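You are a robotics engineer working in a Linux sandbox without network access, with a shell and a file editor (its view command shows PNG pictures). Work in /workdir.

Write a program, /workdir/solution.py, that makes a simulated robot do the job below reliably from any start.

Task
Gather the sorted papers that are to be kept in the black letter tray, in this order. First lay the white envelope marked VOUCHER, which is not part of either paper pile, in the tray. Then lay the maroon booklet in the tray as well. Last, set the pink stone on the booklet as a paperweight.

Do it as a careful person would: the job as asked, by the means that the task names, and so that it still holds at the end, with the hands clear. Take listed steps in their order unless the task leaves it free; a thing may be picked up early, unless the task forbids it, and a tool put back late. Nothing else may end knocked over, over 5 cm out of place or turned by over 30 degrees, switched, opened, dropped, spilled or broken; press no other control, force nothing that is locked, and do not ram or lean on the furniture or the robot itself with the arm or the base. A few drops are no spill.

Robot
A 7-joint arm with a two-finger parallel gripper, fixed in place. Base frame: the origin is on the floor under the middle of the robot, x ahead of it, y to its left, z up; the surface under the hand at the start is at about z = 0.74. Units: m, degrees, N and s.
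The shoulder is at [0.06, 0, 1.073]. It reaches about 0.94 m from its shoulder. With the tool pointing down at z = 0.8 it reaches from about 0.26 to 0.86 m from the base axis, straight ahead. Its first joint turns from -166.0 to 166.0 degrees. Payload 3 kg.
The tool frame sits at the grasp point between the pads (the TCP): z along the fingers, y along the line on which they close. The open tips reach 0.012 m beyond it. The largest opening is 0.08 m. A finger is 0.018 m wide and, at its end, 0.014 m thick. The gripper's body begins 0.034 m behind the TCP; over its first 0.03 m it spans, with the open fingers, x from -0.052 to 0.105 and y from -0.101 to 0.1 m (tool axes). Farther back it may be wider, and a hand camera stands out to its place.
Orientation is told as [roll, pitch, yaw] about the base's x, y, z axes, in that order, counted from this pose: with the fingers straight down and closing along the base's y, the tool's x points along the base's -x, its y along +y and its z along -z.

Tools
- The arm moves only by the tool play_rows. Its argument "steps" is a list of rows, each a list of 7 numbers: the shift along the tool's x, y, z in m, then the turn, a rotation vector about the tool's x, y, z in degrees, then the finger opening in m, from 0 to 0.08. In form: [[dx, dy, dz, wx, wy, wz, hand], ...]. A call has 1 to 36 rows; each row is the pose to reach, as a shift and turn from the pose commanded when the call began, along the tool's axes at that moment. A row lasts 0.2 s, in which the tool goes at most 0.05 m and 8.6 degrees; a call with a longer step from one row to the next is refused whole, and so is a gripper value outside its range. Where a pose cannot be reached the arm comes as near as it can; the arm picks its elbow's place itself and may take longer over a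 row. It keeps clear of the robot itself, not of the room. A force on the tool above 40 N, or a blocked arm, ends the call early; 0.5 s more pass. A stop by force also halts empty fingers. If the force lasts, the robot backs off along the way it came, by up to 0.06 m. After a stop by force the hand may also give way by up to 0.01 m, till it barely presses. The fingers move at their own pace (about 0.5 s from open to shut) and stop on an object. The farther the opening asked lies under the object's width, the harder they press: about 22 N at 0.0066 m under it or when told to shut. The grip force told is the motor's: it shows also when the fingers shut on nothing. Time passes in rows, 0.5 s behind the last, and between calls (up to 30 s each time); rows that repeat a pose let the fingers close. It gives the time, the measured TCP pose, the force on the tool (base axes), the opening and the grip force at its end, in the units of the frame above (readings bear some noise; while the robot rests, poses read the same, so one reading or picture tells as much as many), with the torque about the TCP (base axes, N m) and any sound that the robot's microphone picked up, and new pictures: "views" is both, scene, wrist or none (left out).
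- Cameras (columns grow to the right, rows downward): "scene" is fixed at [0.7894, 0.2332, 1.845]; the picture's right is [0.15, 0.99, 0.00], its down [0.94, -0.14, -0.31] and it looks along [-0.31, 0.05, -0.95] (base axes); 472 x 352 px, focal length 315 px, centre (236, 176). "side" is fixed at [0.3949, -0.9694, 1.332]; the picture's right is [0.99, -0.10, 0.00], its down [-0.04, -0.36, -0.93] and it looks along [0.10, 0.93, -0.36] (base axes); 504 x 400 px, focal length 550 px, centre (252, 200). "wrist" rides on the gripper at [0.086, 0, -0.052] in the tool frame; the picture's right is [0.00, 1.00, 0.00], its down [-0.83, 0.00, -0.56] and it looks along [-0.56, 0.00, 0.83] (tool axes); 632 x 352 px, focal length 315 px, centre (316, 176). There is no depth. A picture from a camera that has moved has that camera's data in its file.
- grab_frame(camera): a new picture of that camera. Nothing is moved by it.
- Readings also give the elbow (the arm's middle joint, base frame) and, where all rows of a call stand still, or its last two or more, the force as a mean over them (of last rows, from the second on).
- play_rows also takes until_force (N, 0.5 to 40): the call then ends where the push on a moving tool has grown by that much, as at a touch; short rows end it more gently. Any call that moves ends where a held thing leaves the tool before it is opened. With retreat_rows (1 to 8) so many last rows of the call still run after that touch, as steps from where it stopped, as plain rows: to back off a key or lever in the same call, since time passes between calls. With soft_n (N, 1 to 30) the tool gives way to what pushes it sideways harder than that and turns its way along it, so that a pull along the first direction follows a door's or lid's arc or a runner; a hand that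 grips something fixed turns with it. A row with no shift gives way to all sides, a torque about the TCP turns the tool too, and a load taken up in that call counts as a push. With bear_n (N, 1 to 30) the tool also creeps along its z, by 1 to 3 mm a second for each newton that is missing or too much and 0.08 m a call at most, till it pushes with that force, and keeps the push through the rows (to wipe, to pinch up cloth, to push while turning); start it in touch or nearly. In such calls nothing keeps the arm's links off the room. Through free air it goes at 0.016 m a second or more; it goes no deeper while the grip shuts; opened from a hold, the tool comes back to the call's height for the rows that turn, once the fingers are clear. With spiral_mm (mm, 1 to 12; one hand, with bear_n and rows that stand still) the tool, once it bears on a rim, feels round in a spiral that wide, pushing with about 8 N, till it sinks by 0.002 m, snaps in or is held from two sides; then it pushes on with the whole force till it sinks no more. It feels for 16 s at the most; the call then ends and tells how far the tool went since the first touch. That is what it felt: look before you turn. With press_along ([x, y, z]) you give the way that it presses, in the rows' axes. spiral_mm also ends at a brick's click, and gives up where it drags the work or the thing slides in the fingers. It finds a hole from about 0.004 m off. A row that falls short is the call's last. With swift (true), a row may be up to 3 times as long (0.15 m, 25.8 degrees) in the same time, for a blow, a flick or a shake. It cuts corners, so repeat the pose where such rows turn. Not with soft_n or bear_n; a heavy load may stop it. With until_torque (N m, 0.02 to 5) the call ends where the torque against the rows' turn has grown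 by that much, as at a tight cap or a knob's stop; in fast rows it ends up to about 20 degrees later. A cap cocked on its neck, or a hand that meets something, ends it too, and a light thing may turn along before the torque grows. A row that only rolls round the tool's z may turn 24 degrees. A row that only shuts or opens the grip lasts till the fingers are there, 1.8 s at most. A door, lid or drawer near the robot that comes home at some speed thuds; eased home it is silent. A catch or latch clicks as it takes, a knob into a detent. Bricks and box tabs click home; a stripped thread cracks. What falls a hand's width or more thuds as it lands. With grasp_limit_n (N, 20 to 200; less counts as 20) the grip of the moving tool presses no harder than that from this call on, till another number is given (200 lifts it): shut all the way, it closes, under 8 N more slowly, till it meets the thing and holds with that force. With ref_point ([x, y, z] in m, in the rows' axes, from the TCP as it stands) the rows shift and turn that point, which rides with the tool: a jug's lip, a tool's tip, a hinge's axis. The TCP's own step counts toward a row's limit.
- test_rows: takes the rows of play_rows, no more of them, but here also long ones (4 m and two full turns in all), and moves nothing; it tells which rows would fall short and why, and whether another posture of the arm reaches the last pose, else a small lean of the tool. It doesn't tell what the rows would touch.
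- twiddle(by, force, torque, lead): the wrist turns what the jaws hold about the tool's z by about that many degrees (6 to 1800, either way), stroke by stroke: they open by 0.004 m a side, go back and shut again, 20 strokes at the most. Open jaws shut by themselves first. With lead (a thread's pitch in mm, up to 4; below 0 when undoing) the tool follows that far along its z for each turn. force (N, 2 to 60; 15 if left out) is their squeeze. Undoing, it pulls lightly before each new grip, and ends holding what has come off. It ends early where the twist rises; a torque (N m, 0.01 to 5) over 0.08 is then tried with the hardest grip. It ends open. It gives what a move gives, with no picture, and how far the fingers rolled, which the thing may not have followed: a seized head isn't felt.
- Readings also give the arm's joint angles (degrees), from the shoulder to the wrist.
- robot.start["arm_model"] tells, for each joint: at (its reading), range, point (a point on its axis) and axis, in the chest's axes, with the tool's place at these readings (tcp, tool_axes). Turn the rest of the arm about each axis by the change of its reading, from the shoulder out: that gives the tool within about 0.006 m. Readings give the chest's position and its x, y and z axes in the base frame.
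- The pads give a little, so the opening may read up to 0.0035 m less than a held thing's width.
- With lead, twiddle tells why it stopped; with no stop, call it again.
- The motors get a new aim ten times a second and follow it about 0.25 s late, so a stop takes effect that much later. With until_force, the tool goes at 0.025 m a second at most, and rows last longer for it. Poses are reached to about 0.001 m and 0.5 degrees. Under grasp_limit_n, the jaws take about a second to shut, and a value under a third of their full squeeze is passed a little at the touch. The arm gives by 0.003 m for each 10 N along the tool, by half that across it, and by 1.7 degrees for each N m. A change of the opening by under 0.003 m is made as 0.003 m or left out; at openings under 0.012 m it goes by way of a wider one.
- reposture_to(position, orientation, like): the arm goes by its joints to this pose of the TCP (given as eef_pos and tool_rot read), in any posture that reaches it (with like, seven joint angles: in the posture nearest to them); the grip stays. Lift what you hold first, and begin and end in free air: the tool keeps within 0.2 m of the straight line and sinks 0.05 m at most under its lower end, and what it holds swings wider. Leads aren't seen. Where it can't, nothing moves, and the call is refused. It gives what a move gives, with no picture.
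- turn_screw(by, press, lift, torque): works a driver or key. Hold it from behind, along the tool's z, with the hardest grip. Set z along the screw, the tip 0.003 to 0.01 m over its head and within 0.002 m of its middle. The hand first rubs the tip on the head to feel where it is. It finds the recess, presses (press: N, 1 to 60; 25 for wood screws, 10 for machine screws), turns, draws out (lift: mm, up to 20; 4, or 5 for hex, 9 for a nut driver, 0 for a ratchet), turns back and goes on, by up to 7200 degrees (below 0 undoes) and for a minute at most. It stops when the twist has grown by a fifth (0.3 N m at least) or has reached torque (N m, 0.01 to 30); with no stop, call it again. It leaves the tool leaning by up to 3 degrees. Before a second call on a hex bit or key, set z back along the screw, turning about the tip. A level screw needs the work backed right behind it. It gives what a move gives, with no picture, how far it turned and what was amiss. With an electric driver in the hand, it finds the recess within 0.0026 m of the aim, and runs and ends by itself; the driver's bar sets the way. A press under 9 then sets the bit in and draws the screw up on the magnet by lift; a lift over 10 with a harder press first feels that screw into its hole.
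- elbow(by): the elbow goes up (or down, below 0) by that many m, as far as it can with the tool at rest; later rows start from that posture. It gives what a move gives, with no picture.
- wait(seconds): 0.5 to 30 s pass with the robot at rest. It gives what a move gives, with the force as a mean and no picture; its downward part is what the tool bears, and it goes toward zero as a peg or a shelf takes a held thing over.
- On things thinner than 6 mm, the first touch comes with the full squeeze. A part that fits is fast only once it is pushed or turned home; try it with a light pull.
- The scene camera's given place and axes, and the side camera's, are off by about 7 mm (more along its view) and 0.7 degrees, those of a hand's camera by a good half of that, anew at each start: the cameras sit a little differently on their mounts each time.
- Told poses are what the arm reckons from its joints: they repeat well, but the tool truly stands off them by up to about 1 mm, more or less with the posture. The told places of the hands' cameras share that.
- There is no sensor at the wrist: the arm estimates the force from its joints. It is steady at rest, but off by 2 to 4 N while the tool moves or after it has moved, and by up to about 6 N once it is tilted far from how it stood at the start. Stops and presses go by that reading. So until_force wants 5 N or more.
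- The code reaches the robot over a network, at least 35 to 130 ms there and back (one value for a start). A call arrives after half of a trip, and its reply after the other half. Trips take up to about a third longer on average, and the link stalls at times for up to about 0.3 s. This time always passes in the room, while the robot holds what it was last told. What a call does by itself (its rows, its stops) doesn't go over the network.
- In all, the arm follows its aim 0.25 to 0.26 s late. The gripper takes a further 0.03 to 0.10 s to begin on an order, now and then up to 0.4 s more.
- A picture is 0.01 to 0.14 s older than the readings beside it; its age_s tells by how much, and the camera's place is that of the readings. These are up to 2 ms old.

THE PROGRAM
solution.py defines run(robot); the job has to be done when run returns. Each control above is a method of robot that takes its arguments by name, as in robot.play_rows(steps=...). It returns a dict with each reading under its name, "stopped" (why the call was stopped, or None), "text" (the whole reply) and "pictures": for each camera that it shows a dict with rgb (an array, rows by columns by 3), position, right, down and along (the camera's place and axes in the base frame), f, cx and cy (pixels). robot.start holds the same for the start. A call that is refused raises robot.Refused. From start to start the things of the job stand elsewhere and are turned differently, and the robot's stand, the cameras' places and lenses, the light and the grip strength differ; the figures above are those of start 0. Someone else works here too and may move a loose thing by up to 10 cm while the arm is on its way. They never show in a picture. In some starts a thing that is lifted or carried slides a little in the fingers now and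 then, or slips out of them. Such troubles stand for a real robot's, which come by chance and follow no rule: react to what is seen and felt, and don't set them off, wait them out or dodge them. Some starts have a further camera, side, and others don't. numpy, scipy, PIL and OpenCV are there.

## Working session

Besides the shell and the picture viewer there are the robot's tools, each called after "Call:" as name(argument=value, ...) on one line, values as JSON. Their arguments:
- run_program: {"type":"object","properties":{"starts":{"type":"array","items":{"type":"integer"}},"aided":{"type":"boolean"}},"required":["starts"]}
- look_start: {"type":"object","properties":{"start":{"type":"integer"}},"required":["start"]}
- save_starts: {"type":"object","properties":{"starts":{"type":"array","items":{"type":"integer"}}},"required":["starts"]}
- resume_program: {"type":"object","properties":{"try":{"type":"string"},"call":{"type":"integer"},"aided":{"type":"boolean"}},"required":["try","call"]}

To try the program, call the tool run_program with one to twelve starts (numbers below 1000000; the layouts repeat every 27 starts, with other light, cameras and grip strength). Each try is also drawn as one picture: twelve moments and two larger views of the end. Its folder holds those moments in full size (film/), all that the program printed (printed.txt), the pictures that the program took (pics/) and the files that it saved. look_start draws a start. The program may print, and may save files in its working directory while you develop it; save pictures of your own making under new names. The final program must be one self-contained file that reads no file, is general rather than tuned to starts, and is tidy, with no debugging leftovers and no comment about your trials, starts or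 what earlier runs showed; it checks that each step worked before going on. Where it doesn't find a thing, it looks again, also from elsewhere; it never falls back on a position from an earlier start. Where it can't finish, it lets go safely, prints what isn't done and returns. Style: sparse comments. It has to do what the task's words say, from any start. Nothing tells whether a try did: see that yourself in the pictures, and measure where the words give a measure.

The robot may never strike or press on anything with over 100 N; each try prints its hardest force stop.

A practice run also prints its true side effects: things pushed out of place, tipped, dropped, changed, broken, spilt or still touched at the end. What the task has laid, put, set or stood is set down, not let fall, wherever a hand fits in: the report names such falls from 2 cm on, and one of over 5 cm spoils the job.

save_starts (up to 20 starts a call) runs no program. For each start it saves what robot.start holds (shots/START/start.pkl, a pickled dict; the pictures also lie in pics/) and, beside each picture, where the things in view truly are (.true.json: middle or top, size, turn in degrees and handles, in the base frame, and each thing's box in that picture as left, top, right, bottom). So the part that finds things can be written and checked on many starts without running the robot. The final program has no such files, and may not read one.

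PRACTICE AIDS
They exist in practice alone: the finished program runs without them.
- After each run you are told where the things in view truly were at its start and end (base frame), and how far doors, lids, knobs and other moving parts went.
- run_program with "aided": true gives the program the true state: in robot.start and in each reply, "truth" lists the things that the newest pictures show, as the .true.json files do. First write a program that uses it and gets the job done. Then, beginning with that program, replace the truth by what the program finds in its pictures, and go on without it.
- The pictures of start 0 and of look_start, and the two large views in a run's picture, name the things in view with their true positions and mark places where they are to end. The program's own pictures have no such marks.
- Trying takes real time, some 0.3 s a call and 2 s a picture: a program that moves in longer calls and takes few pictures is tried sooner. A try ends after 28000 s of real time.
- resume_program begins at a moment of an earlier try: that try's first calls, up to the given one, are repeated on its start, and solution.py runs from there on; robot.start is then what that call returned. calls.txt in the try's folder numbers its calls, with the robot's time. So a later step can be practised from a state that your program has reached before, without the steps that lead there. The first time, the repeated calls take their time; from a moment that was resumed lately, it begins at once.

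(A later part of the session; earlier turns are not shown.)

```bash
cd /workdir && python3 dev/sum.py 'runs/012_*'; sed -n '/find_stone/,$p' runs/012_start48/log.txt | cut -c1-170
```

```text
012_start41 strokes 8 maxerr [1.7 0.8] cal [-1.742 3.341 2.427] [-0.094 -0.34 0.103] pics 6 | tray [2.3 6.4] 0.3 p2 | yaw -45.35 stone uv [-1.049 0.453] | stone [1.5 0.5 1.5] -6.1 p3 
012_start42 strokes 8 maxerr [1.9 0.6] cal [ 0.209 -1.344 3.281] [-0.117 -0.044 0.028] pics 6 | tray [-1.1 -1.6] -0.6 p2 | yaw -45.42 stone uv [-1.051 0.453] | find envelope -> [0.517 0.023] 2 err [-0.1 0.7] -0.1 pics 4 #72 | stone [1.8 1.2 3.8] -3.7 p3 
012_start43 strokes 11 maxerr [5.  1.1] cal [-2.467 -4.729 1.46 ] [ 0.177 0.415 -0.254] pics 6 | tray [-0.8 5.9] 0.2 p2 | yaw -44.89 stone uv [-1.042 0.459] | 
 still_there envelope -> False #33
  | 
 still_there envelope -> False #37
  | find envelope -> [0.618 0.147] -38 err [-1.8 3.7] 0.5 pics 1 #39 | 
 still_there envelope -> False #52
  | find envelope -> [0.517 0.022] -6 err [-0.2 4.6] 0.4 pics 1 #72 | find envelope -> [0.511 0.016] -6 err [0.5 5. ] 0.1 pics 1 #81 | stone [0.2 1.5 1. ] -6.2 p3 | 
 STOP #158 stopped in row 5: the held thing left the tool; the commanded pose is now the measured one
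  | 
 set_stone [-0.349 0.461] 89 -> False w 0.0 q [ 53. 55. 28. 74. -36. 51. -134.] #158
  | tray [-1.2 4.3] 0.3 p1 | stone [0.8 0.6 1.7] -3.1 p2 
012_start44 strokes 10 maxerr [1.9 0.6] cal [-3.873 0.828 5.082] [ 0.336 0.1 -0.293] pics 8 | tray [1. 2.8] 0.4 p2 | yaw -45.40 stone uv [-1.05 0.452] | stone [0.6 1.6 2.4] -7.4 p3 
012_start45 strokes 9 maxerr [2.  1.1] cal [-1.214 -2.798 -2.685] [-0.057 -0.12 -0.449] pics 6 | tray [3.6 3.8] 0.3 p2 | yaw -45.60 stone uv [-1.054 0.449] | stone [1.8 0.8 3.1] -3.5 p3 
012_start46 strokes 10 maxerr [1.5 0.5] cal [-2.999 2.268 6.071] [ 0.109 0.123 -0.111] pics 8 | tray [1.2 4.3] 0.1 p2 | yaw -45.10 stone uv [-1.046 0.456] | stone [1.3 1.3 1.4] -6.6 p3 
012_start47 strokes 7 maxerr [2.2 0.5] cal [ 1.186 -1.799 -9.726] [ 0.025 -0. -0.044] pics 6 | tray [3.7 1.8] 0.1 p2 | yaw -45.09 stone uv [-1.046 0.457] | stone [3. 0.2 3.3] -2.1 p3 
012_start48 strokes 10 maxerr [2.8 0.5] cal [ 3.368 0.806 -6.529] [-0.011 0.241 -0.054] pics 6 | tray [2. 3.8] -0.4 p2 | yaw -45.12 stone uv [-1.045 0.455] | stone [0.9 1.4 0.6] -2.3 p3 | 
 STOP #170 stopped in row 19: the held thing left the tool; the commanded pose is now the measured one
  | 
 set_stone [-0.301 0.457] -87 -> False w 0.0 q [ 43. 1. -6. 162. -4. -3. -177.] #170
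  | tray [2. 3.3] -0.1 p1 | stone [-0.3 -3.7 4.2] 1.8 p4 
012_start49 strokes 10 maxerr [1.1 0.6] cal [1.253 2.822 3.517] [0.485 0.07 0.022] pics 6 | tray [2.7 1.6] 0.8 p2 | yaw -90.24 stone uv [-1.05 0.455] | find envelope -> [0.493 0.022] 7 err [-0.2 -0.8] -0.3 pics 4 #76 | stone [ 2.4 -0.8 3.9] 1.9 p3 
012_start50 strokes 10 maxerr [2.3 0.8] cal [-0.002 1.93 7.377] [ 0.251 0.261 -0.204] pics 7 | tray [4.2 5.7] 0.1 p2 | yaw -45.16 stone uv [-1.045 0.455] | stone [1.6 1.2 0.2] -4.7 p3 
012_start51 strokes 6 maxerr [1.2 0.9] cal [ 2.611 0.457 10.513] [ 0.101 -0.23 0.079] pics 7 | tray [1.7 2.1] -0.8 p2 | yaw -45.36 stone uv [-1.05 0.453] | stone [1.6 0.7 2.4] -7.5 p3 
012_start52 strokes 5 maxerr [0.8 0.5] cal [-0.476 2.834 -4.826] [0.212 0.283 0.12 ] pics 6 | tray [-0.1 1.2] 0.0 p2 | yaw -45.05 stone uv [-1.048 0.459] | stone [0.6 1.2 5.8] -4.6 p3 
 find_stone -> [-0.301  0.457] -87 err [0.9 1.4 0.6] -2.3 pics 3 #162
 pick_stone [-0.301  0.457] -87 -> [  0.382   0.745   0.81    0.     20.    227.667] w 0.0651 q [  70.   60.   -3.   70.   -8.   32. -153.] #168
   ~ stone [-0.008 -0.019  0.069] 0 z 0.872 tilt 0 #169
   ~ envelope [-0.008 -0.014  0.   ] -1 z 0.745 tilt 0 #170
   ~ booklet [-0.007 -0.015  0.   ] -1 z 0.747 tilt 0 #170
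   ~ stone [ 0.045 -0.39  -0.1  ] 111 z 0.772 tilt 124 #170
   STOP #170 stopped in row 19: the held thing left the tool; the commanded pose is now the measured one
 set_stone [-0.301  0.457] -87 -> False w 0.0 q [  43.    1.   -6.  162.   -4.   -3. -177.] #170
   ~ stone [0.    0.003 0.   ] 3 z 0.772 tilt 128 #171
 find booklet -> [0.079 0.094] -7 err [-0.8  1.9] -0.4 pics 1 #173
 find_tray -> [0.084 0.159] 84 err [2.  3.3] -0.1 pics 1 #176
 find_stone -> [0.016 0.192] 31 err [-0.3 -3.7  4.2] 1.8 pics 4 #184
   ~ stone [0.001 0.003 0.   ] 0 z 0.772 tilt 128 #190
 pick_stone [0.016 0.192] 31 -> [  0.42    0.337   0.783   0.      0.    165.78 ] w 0.0651 q [  30.   25.   11.  137.  -15.   20. -112.] #190
   ~ stone [-0.016 -0.013  0.096] 0 z 0.868 tilt 128 #191
   ~ stone [-0.016 -0.104  0.   ] 48 z 0.868 tilt 126 #192
   ~ stone [ 0.001  0.001 -0.09 ] -2 z 0.778 tilt 126 #193
   ~ stone [-0.001  0.    -0.001] 2 z 0.777 tilt 128 #194
 set_stone [0.016 0.192] 31 -> True w 0.0798 q [  15.    1.   18.  156.   -0.   23. -182.] #195
 find booklet -> [0.079 0.093] -7 err [-1.3  1.6] -0.3 pics 1 #198
```

```bash
cd /workdir; wc -l dev/*.py; cat dev/a_head.py dev/b_arm.py
```

```text
  107 dev/a_head.py
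   37 dev/arm.py
   98 dev/b_arm.py
  239 dev/c_eye.py
  176 dev/c_scout.py
   54 dev/c_stub.py
   18 dev/common.py
   75 dev/core.py
  106 dev/d_plan.py
  235 dev/e_job.py
   13 dev/f1.py
   82 dev/f_trace.py
   18 dev/ik1.py
   22 dev/ik2.py
   17 dev/lib.py
   15 dev/mont.py
   19 dev/p1.py
    1 dev/q.py
   18 dev/r1.py
   14 dev/s1.py
   13 dev/s2.py
   17 dev/s3.py
   11 dev/s4.py
   10 dev/s5.py
   15 dev/show.py
   20 dev/sum.py
   60 dev/t1.py
   13 dev/t_desk.py
   24 dev/t_mount.py
   23 dev/t_mount2.py
   23 dev/t_paper.py
   13 dev/t_stone.py
   16 dev/t_tray.py
   10 dev/tile.py
    1 dev/v.py
 1633 total
"""Lay the voucher envelope and the maroon booklet in the letter tray, then the stone on top.

Both papers are wider than the jaws, so each is slid part way over the desk's front edge,
taken by its faces with a level hand, and let down into the tray along the lower finger.
"""
from collections import namedtuple

import cv2
import numpy as np
from scipy import ndimage, optimize
from scipy.spatial.transform import Rotation

Paper = namedtuple('Paper', 'name length width thick overhang')
Spot = namedtuple('Spot', 'centre angle')
Stone = namedtuple('Stone', 'centre angle')
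Press = namedtuple('Press', 'at yaw pitch grip')
Sighting = namedtuple('Sighting', 'spot sure support pixels')

ENVELOPE = Paper('envelope', 0.190, 0.098, 0.002, 0.034)
BOOKLET = Paper('booklet', 0.180, 0.108, 0.004, 0.037)
TRAY_LENGTH, TRAY_WIDTH, TRAY_HEIGHT, TRAY_FLOOR = 0.345, 0.255, 0.065, 0.004
STONE_SIZE = np.array([0.089, 0.066, 0.057])
STONE_AREA = 0.0044
DESK_LENGTH, DESK_DEPTH, DESK_Z = 1.22, 0.8, 0.74
HOVER_Z = DESK_Z + 0.14
LOOK_Z = DESK_Z + 0.21
HIGH_Z = DESK_Z + 0.31
CLUTTER = 0.40
CAMERA = np.array([0.086, 0.0, -0.052])
CARRY_Z = DESK_Z + TRAY_HEIGHT + 0.095
HELD = 0.0005
TIP = 0.012
OPEN = 0.08
SQUARE = 8.0
WIGGLE = 0.015
DOWN = np.diag([-1.0, 1.0, -1.0])


class GiveUp(Exception):
    pass


def unit(deg):
    a = np.radians(deg)
    return np.stack([np.cos(a), np.sin(a)], -1)


def heading(v):
    return np.degrees(np.arctan2(v[1], v[0]))


def wrap(deg, period=360.0):
    return (deg + period / 2) % period - period / 2


def norm(v):
    return np.linalg.norm(v, axis=-1)


def lift(xy, z):
    xy = np.asarray(xy, float)
    return np.concatenate([xy, np.broadcast_to(z, xy.shape[:-1])[..., None]], -1)


def pose(xy, z, yaw, roll=0.0, pitch=0.0):
    return np.array([xy[0], xy[1], z, roll, pitch, yaw], float)


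def axes_of(p):
    return Rotation.from_euler('xyz', p[3:], degrees=True).as_matrix() @ DOWN


def corners(centre, angle, length, width):
    signs = np.array([[1, 1], [-1, 1], [-1, -1], [1, -1]]) / 2
    along, across = unit(angle)[..., None, :], unit(angle + 90)[..., None, :]
    return np.asarray(centre)[..., None, :] + signs[:, :1] * length * along + signs[:, 1:] * width * across


def outline(paper, centre, angle):
    return corners(centre, angle, paper.length, paper.width)


def gap(a, b):
    """Separation of rectangles given by their corners; below zero they overlap."""
    a, b = np.broadcast_arrays(a, b)
    sides = np.concatenate([np.diff(a[..., :3, :], axis=-2), np.diff(b[..., :3, :], axis=-2)], -2)
    sides = np.swapaxes(sides / norm(sides)[..., None], -1, -2)
    pa, pb = a @ sides, b @ sides
    return np.maximum(pa.min(-2) - pb.max(-2), pb.min(-2) - pa.max(-2)).max(-1)


class Desk:
    """Coordinates on the desk: u runs along the front edge to the right, v inward from it."""

    def __init__(self, yaw, origin, end):
        self.yaw, self.origin, self.end = yaw, np.asarray(origin), end
        self.axes = unit(np.array([yaw, yaw + 90]))

    def at(self, uv):
        return self.origin + np.asarray(uv) @ self.axes

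    def uv(self, xy):
        return (np.asarray(xy) - self.origin) @ self.axes.T

    def inset(self, xy):
        uv = self.uv(xy)
        return np.minimum(uv[..., 1], self.end - uv[..., 0])


class Arm:
    """Moves between poses [x, y, z, roll, pitch, yaw] in straight lines."""

    def __init__(self, robot):
        self.robot = robot
        model = robot.start['arm_model']
        shoulder = np.array(robot.start['chest position']) + model['point'][0]
        self.shoulder, self.shoulder_z = shoulder[:2], shoulder[2]
        self.grip = OPEN
        self.pose = np.r_[robot.start['eef_pos'], robot.start['tool_rot']]
        self.read(robot.start, self.pose)

    def read(self, reply, aim):
        told = np.array(reply['tool_rot'], float)
        told = aim[3:] + wrap(told - aim[3:])
        reset = reply['stopped'] and 'measured one' in reply['stopped']
        self.pose = np.r_[reply['eef_pos'], told if reset or np.abs(told - aim[3:]).max() > 1.5 else aim[3:]]
        self.width = reply['gripper_width']
        self.force = np.array(reply['contact_force'])
        self.stopped = reply['stopped']
        self.joints = np.array(reply['joint angles'])

    def play(self, poses, grip=None, **options):
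        """Runs through the poses; false if it was stopped or fell short."""
        self.grip = self.grip if grip is None else grip
        parts = np.array_split(np.array(poses), -(-len(poses) // 36))
        for part in parts:
            axes = axes_of(self.pose)
            steps = [[*((p[:3] - self.pose[:3]) @ axes),
                      *Rotation.from_matrix(axes.T @ axes_of(p)).as_rotvec(degrees=True), self.grip] for p in part]
            self.read(self.robot.play_rows(steps=np.round(steps, 5).tolist(), **options), part[-1])
            if self.stopped or norm(self.pose[:3] - part[-1][:3]) > 0.015:
                return False
        return True

    def line(self, start, goal, step=0.04, spin=7.0):
        change = goal - start
        count = int(np.ceil(max(norm(change[:3]) / step, np.abs(change[3:]).sum() / spin, 1)))
        return [start + change * k / count for k in range(1, count + 1)]

    def move(self, *goals, grip=None, step=0.04, spin=7.0, **options):
        poses = [self.pose]
        for goal in goals:
            poses += self.line(poses[-1], goal, step, spin)
        poses = np.array(poses[1:])
        turned = np.cumsum(np.abs(np.diff(poses[:, 3:], axis=0, prepend=self.pose[None, 3:])).sum(1))
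        return all(self.play(poses[turned // 160 == k], grip, **options) for k in np.unique(turned // 160))

    def straighten(self, limit):
        """Brings the elbow back on top if it has swung aside. Only for use in free air."""
        if abs(self.joints[2]) < limit:
            return
        bearing, here = self.bearing(self.pose[:2]), self.pose
        like = [bearing, self.joints[1] * np.cos(np.radians(self.joints[2])), 0, self.joints[3], 0,
                self.joints[5], bearing - here[5]]
        try:
            reply = self.robot.reposture_to(position=here[:3].tolist(), orientation=wrap(here[3:]).tolist(),
                                            like=[float(a) for a in like])
        except self.robot.Refused:
            return
        self.read(reply, here)

    def travel(self, goal, grip=None):
        """Goes to a pose with an empty hand, well above the things on the desk."""
        if self.pose[2] < HOVER_Z - 0.02:
            self.move(self.raised(HOVER_Z))
        self.straighten(25)
        for _ in range(2):
            arrived = self.move(np.r_[goal[:2], max(goal[2], HOVER_Z), goal[3:]], grip=grip)
            self.straighten(40 if arrived else 0)
            if arrived:
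                return goal[2] >= HOVER_Z or self.move(goal)
        return False

    def raised(self, z):
        return np.r_[self.pose[:2], z, self.pose[3:]]

    def bearing(self, xy):
        return heading((np.asarray(xy) - self.shoulder).T)

    def yaw_room(self, xy, yaw):
        """Degrees left to the wrist's stops."""
        twist = yaw - self.bearing(xy)
        return np.minimum(twist + 105, 195 - twist)

    def wrist(self, p):
        """Where the wrist is, from the shoulder."""
        axis = axes_of(p)[:, 2]
        back = p[:3] - 0.207 * axis - lift(self.shoulder, self.shoulder_z)
        outward = lift(unit(heading(back)), 0.0)
        outward -= axis * (outward @ axis)
        return back - 0.088 * outward / norm(outward)

    def reaches(self, p):
        wrist = self.wrist(p)
        return norm(wrist) < 0.692 and norm(wrist[:2]) > 0.17 and self.yaw_room(p[:2], p[5]) > 0
```

```bash
cd /workdir; cat dev/c_eye.py
```

```text
def ramp(value, low, high):
    return np.clip((value - low) / (high - low), 0, 1)


def local(points, spot):
    return (points - spot.centre) @ unit(np.array([0, 90]) + spot.angle).T


def beyond(points, spot, length, width):
    """How far points lie outside a rectangle."""
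    return (np.abs(local(points, spot)) - [length / 2, width / 2]).max(-1)


class View:
    """A picture with its camera. Colours are measured against the desk's tint."""

    def __init__(self, picture, opening=None):
        self.told_axes = np.array([picture[k] for k in ('right', 'down', 'along')], float)
        self.told_position = np.array(picture['position'], float)
        self.f, self.middle = picture['f'], np.array([picture['cx'], picture['cy']]) - 0.5
        self.rgb = cv2.GaussianBlur(picture['rgb'].astype(np.float32), (0, 0), 0.9)
        self.pixels = np.stack(np.meshgrid(*map(np.arange, self.rgb.shape[1::-1])), -1)
        self.clear = np.ones(self.rgb.shape[:2], bool)
        if opening is not None:
            x, y = np.moveaxis((self.pixels - self.middle) / self.f, -1, 0)
            inner = opening / 0.2 - 0.11
            self.clear = (y < 0.25) | (np.abs(x) < inner) | (np.abs(x) > inner + 0.3 + 1.3 * (y - 0.25))
        grey = self.rgb.mean(2)
        self.light = grey / np.percentile(grey[self.clear], 92)
        self.seat(np.zeros(6))

    def seat(self, mount):
        """Corrects the told camera by a shift and a turn in its own axes."""
        self.position = self.told_position + mount[:3] @ self.told_axes
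        self.axes = Rotation.from_rotvec(mount[3:]).as_matrix() @ self.told_axes

    def balance(self, tint):
        red, green, blue = np.moveaxis(np.log(self.rgb / tint + 4), -1, 0)
        self.red, self.blue = red - green, blue - green
        self.maroon = np.minimum(ramp(self.red, 0.2, 0.55), ramp(self.blue, -0.02, 0.14))
        # Paper is bluer than the desk, and its blue is the first to clip.
        bluer = (self.blue - self.red / 2) / 0.07 + 0.8 * ramp(self.rgb[..., 2], 246, 255)
        self.white = np.clip(bluer, -0.4, 1.4) * ramp(self.light, 0.4, 0.6)
        self.black = (1 - ramp(self.light, 0.35, 0.55)) * (1 - self.maroon)

    def shows(self, paper):
        return self.white if paper is ENVELOPE else self.maroon

    def project(self, points):
        seen = (points - self.position) @ self.axes.T
        return self.middle + self.f * seen[..., :2] / np.maximum(seen[..., 2:], 1e-3)

    def rays(self, pixels):
        rays = lift((pixels - self.middle) / self.f, 1.0) @ self.axes
        return rays / norm(rays)[..., None]

    def ground(self, pixels, z):
        rays = self.rays(pixels)
        return self.position[:2] + rays[..., :2] * (z - self.position[2]) / np.minimum(rays[..., 2:], -1e-3)

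    def sample(self, image, xy, z):
        """Values of an image at points on a level; NaN where they are out of sight."""
        at = np.moveaxis(self.project(lift(xy, z))[..., ::-1], -1, 0)
        return ndimage.map_coordinates(np.where(self.clear, image, np.nan), at, order=1, cval=np.nan)

    def edges(self, image, xy, outward, z, reach):
        """Where an image drops most on short lines through the points, and by how much."""
        t = np.arange(-reach - 0.004, reach + 0.0041, 0.0005)
        lines = self.sample(image, xy[:, None] + t[:, None] * outward[..., None, :], z)
        drop = -ndimage.gaussian_filter1d(lines, 3, order=1, truncate=2.7)[:, 8:-8]
        best, rows = np.nan_to_num(drop, nan=-1).argmax(1) + 8, np.arange(len(xy))
        return xy + t[best, None] * outward, lines[rows, best - 8] - lines[rows, best + 8]


def guess_desk(views, shoulder):
    """The front edge, roughly: a long straight line with light behind it and the dark floor before it."""
    yaws, distances = np.arange(-180.0, 10, 2), np.arange(0.1, 0.45, 0.01)
    u, v = np.meshgrid(np.arange(-0.6, 0.8, 0.025), np.arange(0.0, 0.6, 0.01))
    score = np.zeros((len(yaws), len(distances)))
    for view in views:
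        for i, yaw in enumerate(yaws):
            bright = view.sample(ramp(view.light, 0.3, 0.55), Desk(yaw, shoulder, 0).at(np.stack([u, v], -1)), DESK_Z)
            at = lambda step: bright[10 + step:10 + step + len(distances)]
            score[i] += np.nansum(at(1) * at(4) * at(9) * (1 - at(-1)) * (1 - at(-4)), 1) * 0.025
    i, j = np.unravel_index(score.argmax(), score.shape)
    return Desk(yaws[i], shoulder + distances[j] * unit(yaws[i] + 90), 0.6) if score[i, j] > 0.25 else None


def measure_desk(view, desk, shoulder):
    """The front edge and the right end, from a picture taken over the desk along that edge."""
    for reach in (0.06, 0.015):
        us = np.arange(0.1, 0.62, 0.005)
        found, drop = view.edges(view.light, desk.at(np.c_[us, 0 * us]), -desk.axes[1], DESK_Z, reach)
        u, v = desk.uv(found[drop > 0.35]).T
        if len(u) < 25:
            return None
        pairs = np.argwhere(u[:, None] - u > 0.05).T
        slopes = (v[pairs[0]] - v[pairs[1]]) / (u[pairs[0]] - u[pairs[1]])
        near = np.abs(v - v[pairs[0], None] - slopes[:, None] * (u - u[pairs[0], None])) < 0.0012
        near = near[near.sum(1).argmax()]
        slope, offset = np.polyfit(u[near], v[near], 1)
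        yaw = desk.yaw + np.degrees(np.arctan(slope))
        inward = unit(yaw + 90)
        desk = Desk(yaw, shoulder + inward * ((desk.at([0, offset]) - shoulder) @ inward), desk.end)
    us = np.arange(0.45, 1.0, 0.002)
    strip = desk.at(np.stack(np.meshgrid(us, np.arange(0.02, 0.36, 0.01)), -1))
    profile = np.ma.median(np.ma.masked_invalid(view.sample(view.light, strip, DESK_Z)), 0).filled(0)
    ends = np.flatnonzero(profile[8:] < 0.8 * profile[:-8])
    if near.sum() < 20 or not len(ends):
        return None
    return Desk(desk.yaw, desk.origin, us[ends[0] + 7])


def desk_tint(view, desk):
    on_desk = desk.inset(view.ground(view.pixels, DESK_Z))
    colours = view.rgb[view.clear & (on_desk > 0.02) & (view.light > 0.6) & (view.rgb.max(2) < 252)]
    return np.median(colours / colours.mean(1, keepdims=True), 0)


def rectangles(view, image, desk, z, length, width, count):
    """The places on the desk where a rectangle stands out most from what lies round it."""
    cell = 0.005
    grid = desk.at(np.stack(np.meshgrid(np.arange(-0.7, desk.end + 0.1, cell), np.arange(-0.12, 0.55, cell)), -1))
    plan = np.nan_to_num(view.sample(image, grid, z)).astype(np.float32)
    span = np.arange(-int(0.75 * length / cell), int(0.75 * length / cell) + 1) * cell
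    window = np.stack(np.meshgrid(span, span), -1)
    angles, scores = np.arange(0, 180, 5), []
    for angle in angles:
        out = beyond(window, Spot(0, angle), length, width)
        inside, ring = out < -0.002, (out > 0.003) & (out < 0.025)
        scores.append(cv2.filter2D(plan, -1, inside / inside.sum() - ring / ring.sum(), borderType=cv2.BORDER_CONSTANT))
    score, angle = np.max(scores, 0), angles[np.argmax(scores, 0)] + desk.yaw
    for _ in range(count):
        peak = np.unravel_index(score.argmax(), score.shape)
        if score[peak] < 0.15:
            return
        yield Spot(grid[peak], angle[peak])
        score[norm(grid - grid[peak]) < width] = 0


def fit_paper(view, paper, spot, z):
    """Fits the paper's outline, give or take a little in scale, to the edges near a spot."""
    steps, scale = np.linspace(0.06, 0.94, 24)[:, None, None], 1.0

    def misfit(x, points):
        return beyond(points, Spot(x[:2], np.degrees(x[2])), paper.length * x[3], paper.width * x[3])

    for reach in (0.014, 0.007, 0.004):
        ends = corners(*spot, paper.length * scale, paper.width * scale)
        points = (ends + steps * (np.roll(ends, -1, 0) - ends)).reshape(-1, 2)
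        outward = np.tile(unit(spot.angle + np.array([90, 180, 270, 0])), (24, 1))
        found, drop = view.edges(view.shows(paper), points, outward, z, reach)
        strong = drop > 0.22
        if strong.sum() < 12:
            return None
        x = optimize.least_squares(lambda x: np.r_[misfit(x, found[strong]), 0.02 * (x[3] - 1)],
                                   [*spot.centre, np.radians(spot.angle), 1.0], loss='soft_l1', f_scale=0.001).x
        spot, scale = Spot(x[:2], np.degrees(x[2])), np.clip(x[3], 0.93, 1.07)
    good = strong & (np.abs(misfit(np.r_[x[:3], scale], found)) < 0.003)
    sides = good.reshape(24, 4).mean(0)
    sure = sides[1::2].min() > 0.25 and sides[::2].max() > 0.6 and sides.mean() > 0.58
    return Sighting(spot, sure, sides.mean(), view.project(lift(found[good], z)))


def fit_mount(pairs, paper, z):
    """The wrist camera's error on its mount, from views of one paper; None if they disagree."""
    def misfit(x):
        spot, out = Spot(x[6:8], np.degrees(x[8])), []
        for view, sighting in pairs:
            view.seat(x[:6])
            out.append(beyond(view.ground(sighting.pixels, z), spot, paper.length + x[9], paper.width + x[10]))
        return np.r_[np.concatenate(out), x[:3] * 0.6, x[3:6] * 0.5, x[9:] * 1.5]

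    first = pairs[0][1].spot
    fit = optimize.least_squares(misfit, np.r_[np.zeros(6), first.centre, np.radians(first.angle), 0, 0])
    return fit.x[:6] if np.percentile(np.abs(fit.fun), 80) < 0.0018 and norm(fit.x[:3]) < 0.018 else None


def tray_faces(spot):
    """The tray's floor and walls; the spot's angle points to the open front."""
    a, b, c, d = corners(*spot, TRAY_LENGTH, TRAY_WIDTH)
    wall = np.array([a + 0.12 * (d - a), a, b, c, d, d + 0.12 * (a - d)])
    low, high = lift(wall, DESK_Z), lift(wall, DESK_Z + TRAY_HEIGHT)
    return np.array([low[1:5]] + [[low[i], low[i + 1], high[i + 1], high[i]] for i in range(5)])


def fit_tray(view, desk, guesses):
    """Shifts the tray's silhouette onto the black in a picture. Gives the spot and how well it fits."""
    on_desk = desk.inset(view.ground(view.pixels, DESK_Z)) > 0
    weight = (view.clear * (view.black * (1 + on_desk) - 1) * (1 - view.maroon)).astype(np.float32)

    def cover(x):
        mask = np.zeros(weight.shape, np.uint8)
        for face in view.project(tray_faces(Spot(x[:2], 300 * x[2]))):
            cv2.fillConvexPoly(mask, np.clip(face * 16, -1e6, 1e6).astype(np.int32), 1, shift=4)
        return mask

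    def descend(x, size):
        options = dict(initial_simplex=x + size * np.eye(4, 3), xatol=0.0004, fatol=50)
        return optimize.minimize(lambda x: -np.vdot(weight, cover(x)), x, method='Nelder-Mead', options=options)

    starts = [np.r_[spot.centre, spot.angle / 300] for spot in guesses]
    best = min((descend(descend(x, 0.03).x, 0.008) for x in starts), key=lambda fit: fit.fun)
    inside = (cover(best.x) > 0) & view.clear
    share = view.black[inside].sum() / max(inside.sum(), 1)
    gain = (-best.fun - np.vdot(weight, cover(starts[0]))) / weight.size
    return Spot(best.x[:2], 300 * best.x[2]), share, gain


def see_stone(view, desk, z):
    """The stone's silhouette on a level, or None."""
    u, v = np.moveaxis(desk.uv(view.ground(view.pixels, z)), -1, 0)
    on_desk = (desk.inset(view.ground(view.pixels, DESK_Z)) > 0) & (u > desk.end - DESK_LENGTH) & (v < DESK_DEPTH)
    pink = (view.red > 0.1) & (view.red < 0.5) & (view.red + view.blue > 0.03) & (view.light > 0.25)
    pink = ndimage.median_filter(pink & on_desk & view.clear, 3)
    size = 2 * int(max(0.004 * view.f / (view.position[2] - z), 1)) + 1
    pink |= ndimage.binary_fill_holes(pink) & (view.red < 0.3) & (view.light > 0.5)
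    pink = cv2.morphologyEx(pink.astype(np.uint8), cv2.MORPH_OPEN, cv2.getStructuringElement(cv2.MORPH_ELLIPSE, (size, size)))
    best = None
    for contour in cv2.findContours(pink, cv2.RETR_EXTERNAL, cv2.CHAIN_APPROX_SIMPLE)[0]:
        hull = cv2.convexHull(contour)
        if len(hull) < 4 or cv2.contourArea(contour) < 0.6 * cv2.contourArea(hull):
            continue
        m = cv2.moments((1000 * view.ground(hull[:, 0], z)).astype(np.float32))
        area = 1e-6 * m['m00'] * -view.rays(hull[:, 0].mean(0))[2]
        if 0.3 < area / STONE_AREA < 2.2 and (best is None or area > best[0]):
            centre = np.array([m['m10'], m['m01']]) / m['m00'] / 1000
            best = area, Stone(lift(centre, z), heading([m['mu20'] - m['mu02'], 2 * m['mu11']]) / 2)


def crossing(origins, targets):
    """Where lines of sight meet, and by how much they miss that point."""
    rays = np.subtract(targets, origins)
    across = [np.eye(3) - np.outer(ray, ray) / (ray @ ray) for ray in rays]
    point = np.linalg.solve(sum(across), sum(a @ o for a, o in zip(across, origins)))
    return point, norm(across[0] @ (point - origins[0]))
```

```bash
cd /workdir; cat dev/c_scout.py dev/d_plan.py
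```

```text
class Scout:
    """Finds the desk and the things on it, moving the hand's camera as needed."""

    def __init__(self, robot, arm):
        self.robot, self.arm = robot, arm
        self.mount = np.zeros(6)
        self.tint = self.desk = self.tray = self.stone = None
        self.spots = {}

    def wrist(self):
        view = View(self.robot.grab_frame(camera='wrist')['pictures']['wrist'], self.arm.width)
        view.seat(self.mount)
        if self.tint is not None:
            view.balance(self.tint)
        return view

    def scene(self):
        view = View(self.robot.grab_frame(camera='scene')['pictures']['scene'])
        if self.desk:
            view.balance(desk_tint(view, self.desk))
        return view

    def look_at(self, xy, z=LOOK_Z, yaw=None):
        """A wrist picture from above with the point near its middle."""
        arm, desk = self.arm, self.desk
        yaw = arm.bearing(xy) if yaw is None else yaw
        for pitch in (0, 10, 20, 30):
            camera = axes_of(pose([0, 0], 0, 0, pitch=pitch)) @ CAMERA
            at = xy - (camera[0] + (z + camera[2] - DESK_Z) * np.tan(np.radians(30 - pitch))) * unit(yaw)
            if norm(at - arm.shoulder) > 0.34:
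                break
        at = arm.shoulder + np.clip(norm(at - arm.shoulder), 0.34, 0.68) * unit(arm.bearing(at))
        at = desk.at(np.clip(desk.uv(at), [desk.end - DESK_LENGTH + 0.2, -1], [desk.end - 0.04, 1]))
        arm.travel(pose(at, z, yaw, pitch=pitch), OPEN)
        return self.wrist()

    def leads(self, last_seen, spot_in):
        """Places worth a close look: where a thing was last seen, then whatever wider views suggest."""
        if last_seen is not None:
            yield last_seen
            yield from spot_in(self.look_at(last_seen, HIGH_Z))
        yield from spot_in(self.scene())
        for v, z in ((0.17, HIGH_Z), (0.45, HIGH_Z), (0.15, LOOK_Z)):
            for u in np.arange(0.15, DESK_LENGTH, 0.22):
                yield from spot_in(self.look_at(self.desk.at([self.desk.end - u, v]), z))
            yield from spot_in(self.scene())

    def survey(self):
        arm, views = self.arm, []
        for bearing in (15, -20, 50):
            arm.travel(pose(arm.shoulder + 0.42 * unit(bearing), HIGH_Z, bearing - 80), OPEN)
            views += [self.wrist(), self.scene()]
            rough = guess_desk(views, arm.shoulder)
            if rough:
                arm.travel(pose(rough.at([0.36, 0.15]), HIGH_Z, rough.yaw))
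                along_edge = self.wrist()
                self.desk = measure_desk(along_edge, rough, arm.shoulder)
            if self.desk:
                break
        else:
            raise GiveUp("the desk's edge was not found")
        self.tint = desk_tint(along_edge, self.desk)
        self.calibrate()
        along_edge.seat(self.mount)
        along_edge.balance(self.tint)
        self.desk = measure_desk(along_edge, self.desk, arm.shoulder) or self.desk
        self.find_tray()
        seen = self.paper(along_edge, ENVELOPE)
        if seen:
            self.spots[ENVELOPE] = seen.spot

    def calibrate(self):
        """Looks at the booklet from several sides to learn how the camera sits on the hand."""
        for _ in range(3):
            centre = self.find(BOOKLET).centre
            views = []
            for twist, height, aside in ((-50, 0.19, 0.0), (10, 0.3, 0.12), (70, 0.25, -0.1), (140, 0.19, 0.0)):
                yaw = self.arm.bearing(centre) + twist
                views.append(self.look_at(centre + aside * unit(yaw + 90), DESK_Z + height, yaw))
            pairs = [(view, seen) for view in views for seen in [self.paper(view, BOOKLET)] if seen and seen.sure]
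            mount = fit_mount(pairs, BOOKLET, DESK_Z + BOOKLET.thick / 2) if len(pairs) > 2 else None
            if mount is not None:
                self.mount = mount
                return

    def in_tray(self, points, margin=0.0):
        return self.tray is not None and beyond(points, self.tray, TRAY_LENGTH, TRAY_WIDTH).max() < -margin

    def paper(self, view, paper):
        """The best sighting of a paper in a view, or None."""
        sightings = []
        for spot in rectangles(view, view.shows(paper), self.desk, DESK_Z, paper.length, paper.width, 3):
            seen = fit_paper(view, paper, spot, DESK_Z + paper.thick + TRAY_FLOOR * self.in_tray(spot.centre))
            if seen and seen.support > 0.3 and self.desk.uv(seen.spot.centre)[1] < CLUTTER:
                sightings.append(seen)
        return max(sightings, key=lambda seen: (seen.sure, seen.support), default=None)

    def find(self, paper):
        def spot_in(view):
            seen = self.paper(view, paper)
            return [seen.spot.centre] if seen else []

        for xy in self.leads(self.spots[paper].centre if paper in self.spots else None, spot_in):
            for attempt in range(4):
                u, v = self.desk.uv(xy)
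                if attempt == 0 and v < 0.06 and u > 0.3:
                    view = self.look_at(self.desk.at([u, 0.07]), yaw=self.desk.yaw)
                else:
                    view = self.look_at(xy, yaw=self.arm.bearing(xy) + (0, 0, 70, 140)[attempt])
                seen = self.paper(view, paper)
                if seen is None:
                    break
                if seen.sure and norm(seen.spot.centre - xy) < 0.08:
                    self.spots[paper] = seen.spot
                    return seen.spot
                xy = seen.spot.centre
        raise GiveUp(f'the {paper.name} was not found')

    def still_there(self, paper):
        """False if the hand's camera shows that a paper has left its spot."""
        view, spot = self.wrist(), self.spots[paper]
        points = np.concatenate([corners(*spot, k * paper.length, j * paper.width)
                                 for k in (0.2, 0.5, 0.85) for j in (0.25, 0.75)])
        return (view.sample(view.shows(paper), points, DESK_Z + paper.thick) < 0.3).mean() < 0.12

    def find_tray(self):
        def spot_in(view):
            black = view.black * (self.desk.inset(view.ground(view.pixels, DESK_Z)) > 0)
            return [s.centre for s in rectangles(view, black, self.desk, DESK_Z + 0.02, TRAY_LENGTH, TRAY_WIDTH, 1)]

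        for xy in self.leads(self.tray and self.tray.centre, spot_in):
            for _ in range(3):
                view = self.look_at(xy, DESK_Z + 0.40)
                spot, share, _ = fit_tray(view, self.desk, [Spot(xy, angle) for angle in range(0, 360, 45)])
                if share < 0.68:
                    break
                if norm(spot.centre - xy) < 0.05:
                    self.tray = spot
                    return spot
                xy = spot.centre
        raise GiveUp('the tray was not found')

    def look_down_on(self, centre, side):
        arm = self.arm
        bearing = arm.bearing(centre[:2])
        yaw = bearing + (165 if norm(centre[:2] - arm.shoulder) > 0.55 else 30)
        at = centre[:2] + 0.06 * unit(yaw) + side * unit(yaw + 90)
        arm.travel(pose(at, max(centre[2] + 0.13, HOVER_Z + 0.04), yaw, pitch=32), OPEN)
        return self.wrist()

    def find_stone(self):
        def spot_in(view):
            seen = see_stone(view, self.desk, DESK_Z + 0.05)
            return [seen.centre[:2]] if seen else []

        for xy in self.leads(self.stone and self.stone.centre[:2], spot_in):
            aim = lift(xy, DESK_Z + 0.05)
            for _ in range(4):
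                views = [self.look_down_on(aim, side) for side in (0.06, -0.06)]
                seen = [see_stone(view, self.desk, aim[2]) for view in views]
                if not any(seen):
                    break
                if not all(seen):
                    aim = (seen[0] or seen[1]).centre
                    continue
                centre, miss = crossing([view.position for view in views], [stone.centre for stone in seen])
                if miss > 0.004 or not DESK_Z + 0.015 < centre[2] < DESK_Z + 0.12:
                    aim = seen[1].centre
                elif norm(centre[:2] - aim[:2]) > 0.025:
                    aim = centre
                else:
                    self.stone = Stone(centre, heading(sum(unit(2 * stone.angle) for stone in seen)) / 2)
                    return self.stone
        raise GiveUp('the stone was not found')


class Planner:
    """Finds slides that bring a paper to the front edge, square to it and touching nothing."""

    MARGIN = 0.008

    def __init__(self, arm, desk, tray):
        self.arm, self.desk = arm, desk
        self.tray = corners(tray.centre, tray.angle, TRAY_LENGTH, TRAY_WIDTH)
        beyond_end = corners(desk.at([desk.end + 0.26, 0.2]), desk.yaw, 0.4, 1.0)
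        back_of_desk = corners(desk.at([0.0, 0.60]), desk.yaw, 2.0, 0.4)
        self.tall, self.flat = [self.tray, beyond_end], [self.tray, back_of_desk]
        u, v = np.meshgrid(np.arange(desk.end - 0.08, -0.45, -0.02), np.arange(0.085, 0.29, 0.02))
        places = desk.at(np.c_[u.ravel(), v.ravel()])
        distance = norm(places - arm.shoulder)
        self.places = places[(distance > 0.33) & (distance < 0.75)]

    def clearance(self, paper, centres, angles, others):
        shape = outline(paper, centres, angles)
        return np.min([gap(shape, other) for other in self.flat + others], axis=0)

    def slide_clearance(self, paper, starts, goals, angle, others):
        """Least clearance on straight slides; a paper that starts close to something may leave it."""
        starts, goals = np.broadcast_arrays(starts, goals)
        path = starts + np.linspace(0, 1, 14).reshape((-1,) + (1,) * starts.ndim) * (goals - starts)
        shape = outline(paper, path, angle)
        gaps = np.array([gap(shape, other) for other in self.flat + others])
        leaving = (gaps[:, :1] < self.MARGIN) & (gaps > gaps[:, :1] - 0.001)
        gaps[:, :-1] = np.where(leaving, np.maximum(gaps, self.MARGIN), gaps)[:, :-1]
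        return gaps.min(axis=(0, 1))

    def route(self, paper, spot, others):
        """The place to turn at, the turn, and the goal at the edge; None if there is no way."""
        desk = self.desk
        skew = wrap(spot.angle - desk.yaw, 180)
        square = abs(skew) < SQUARE
        us = np.arange(desk.end - 0.125, 0.39, -0.015)
        if square and 0.38 < desk.uv(spot.centre)[0] < desk.end - 0.11:
            us = np.r_[us, desk.uv(spot.centre)[0]]
        goals = desk.at(np.c_[us, np.full(len(us), paper.width / 2 - paper.overhang)])
        places = np.vstack([spot.centre, self.places])
        first = self.slide_clearance(paper, spot.centre, places, spot.angle, others)
        first[0] = 1.0
        last = self.slide_clearance(paper, places[:, None], goals[None], desk.yaw + skew * square, others)
        length = norm(places - spot.centre)[:, None] + norm(places[:, None] - goals)
        length += np.abs(us - 0.5) + 0.12 * (np.arange(len(places)) > 0)[:, None]
        best = None
        for turn in [0.0] if square else [-skew, -skew + np.copysign(180, skew)]:
            room = np.minimum(first[:, None], last)
            if turn:
                angles = spot.angle + np.linspace(0, turn, 16)[:, None]
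                turning = self.clearance(paper, places[None], angles, others).min(0) - WIGGLE
                hand = np.min([gap(corners(places, a, 0.22, 0.11), self.tray) for a in angles[::3, 0]], axis=0)
                turning = np.minimum(turning, hand - WIGGLE)
                if desk.inset(spot.centre) < 0.07 or not self.press(paper, spot, spot.centre, True):
                    turning[0] = -1
                room = np.minimum(room, turning[:, None])
            cost = length + 0.003 * abs(turn) + 8 * np.maximum(0.03 - room, 0)
            cost[room < self.MARGIN] = np.inf
            i, j = np.unravel_index(cost.argmin(), cost.shape)
            if np.isfinite(cost[i, j]) and (best is None or cost[i, j] < best[0]):
                best = cost[i, j], (places[i] if i else None), turn, goals[j]
        return best and best[1:]

    def parking(self, paper, spot, other, other_spot):
        """A place for the other paper that opens a route for this one."""
        fixed = [outline(paper, *spot)]
        room = self.slide_clearance(other, other_spot.centre, self.places, other_spot.angle, fixed)
        final = self.clearance(other, self.places, other_spot.angle, fixed)
        places = self.places[(room >= self.MARGIN) & (final > 0.02)]
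        for place in sorted(places, key=lambda p: p @ self.desk.axes[0] - p @ self.desk.axes[1])[:40]:
            if self.route(paper, spot, [outline(other, place, other_spot.angle)]):
                return place
        return None

    def hand_room(self, xy, yaw):
        body, camera = corners(xy, yaw, 0.09, 0.204), corners(xy - 0.07 * unit(yaw), yaw, 0.08, 0.06)
        return min(gap(part, thing) for part in (body, camera) for thing in self.tall)

    def press(self, paper, spot, goal, spread_only=False, turn=0.0):
        """Where and how to set the fingertips on a paper for a slide to the goal."""
        along, across = unit(spot.angle), unit(spot.angle + 90)
        bearing = self.arm.bearing(spot.centre)
        yaws = bearing + 45 + wrap(spot.angle + 90 - bearing - 45, 180) + np.array([-180, 0, 180])
        options = [(abs(b) + 2 * abs(a), a, b, yaw, 0.0, OPEN) for yaw in yaws for a in (0, -0.02, 0.02)
                   for b in (0, -0.012, 0.012, -0.024, 0.024) if not (spread_only and (a or b))]
        if not spread_only:
            options += [(0.2 + abs(a) + abs(b) + pitch / 500, a, b, bearing + twist, pitch, 0.0)
                        for a in (0, -0.035, 0.035, -0.065, 0.065) for b in (0, -0.025, 0.025)
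                        for twist, pitch in [(t, 0.0) for t in range(-60, 180, 30)] + [(165, 20.0), (165, 35.0)]]
        best = None
        for cost, a, b, yaw, pitch, grip in options:
            if best and cost > best[0]:
                continue
            at = spot.centre + a * along + b * across
            ends = [(at, yaw), (at + goal - spot.centre, yaw + turn)]
            if not all(self.arm.reaches(pose(xy, z, y, pitch=pitch)) for xy, y in ends for z in (DESK_Z, HOVER_Z)):
                continue
            tips = [xy + s * (grip / 2 + 0.007) * unit(y + 90) for xy, y in ends for s in (-1, 1)]
            if self.desk.inset(tips).min() < 0.018 or min(self.hand_room(*end) for end in ends) < 0.004:
                continue
            cost += abs(yaw - self.arm.pose[5]) / 1e5 + max(0, 25 - min(self.arm.yaw_room(*end) for end in ends)) / 1e3
            if best is None or cost < best[0]:
                best = cost, Press(at, yaw, pitch, grip)
```

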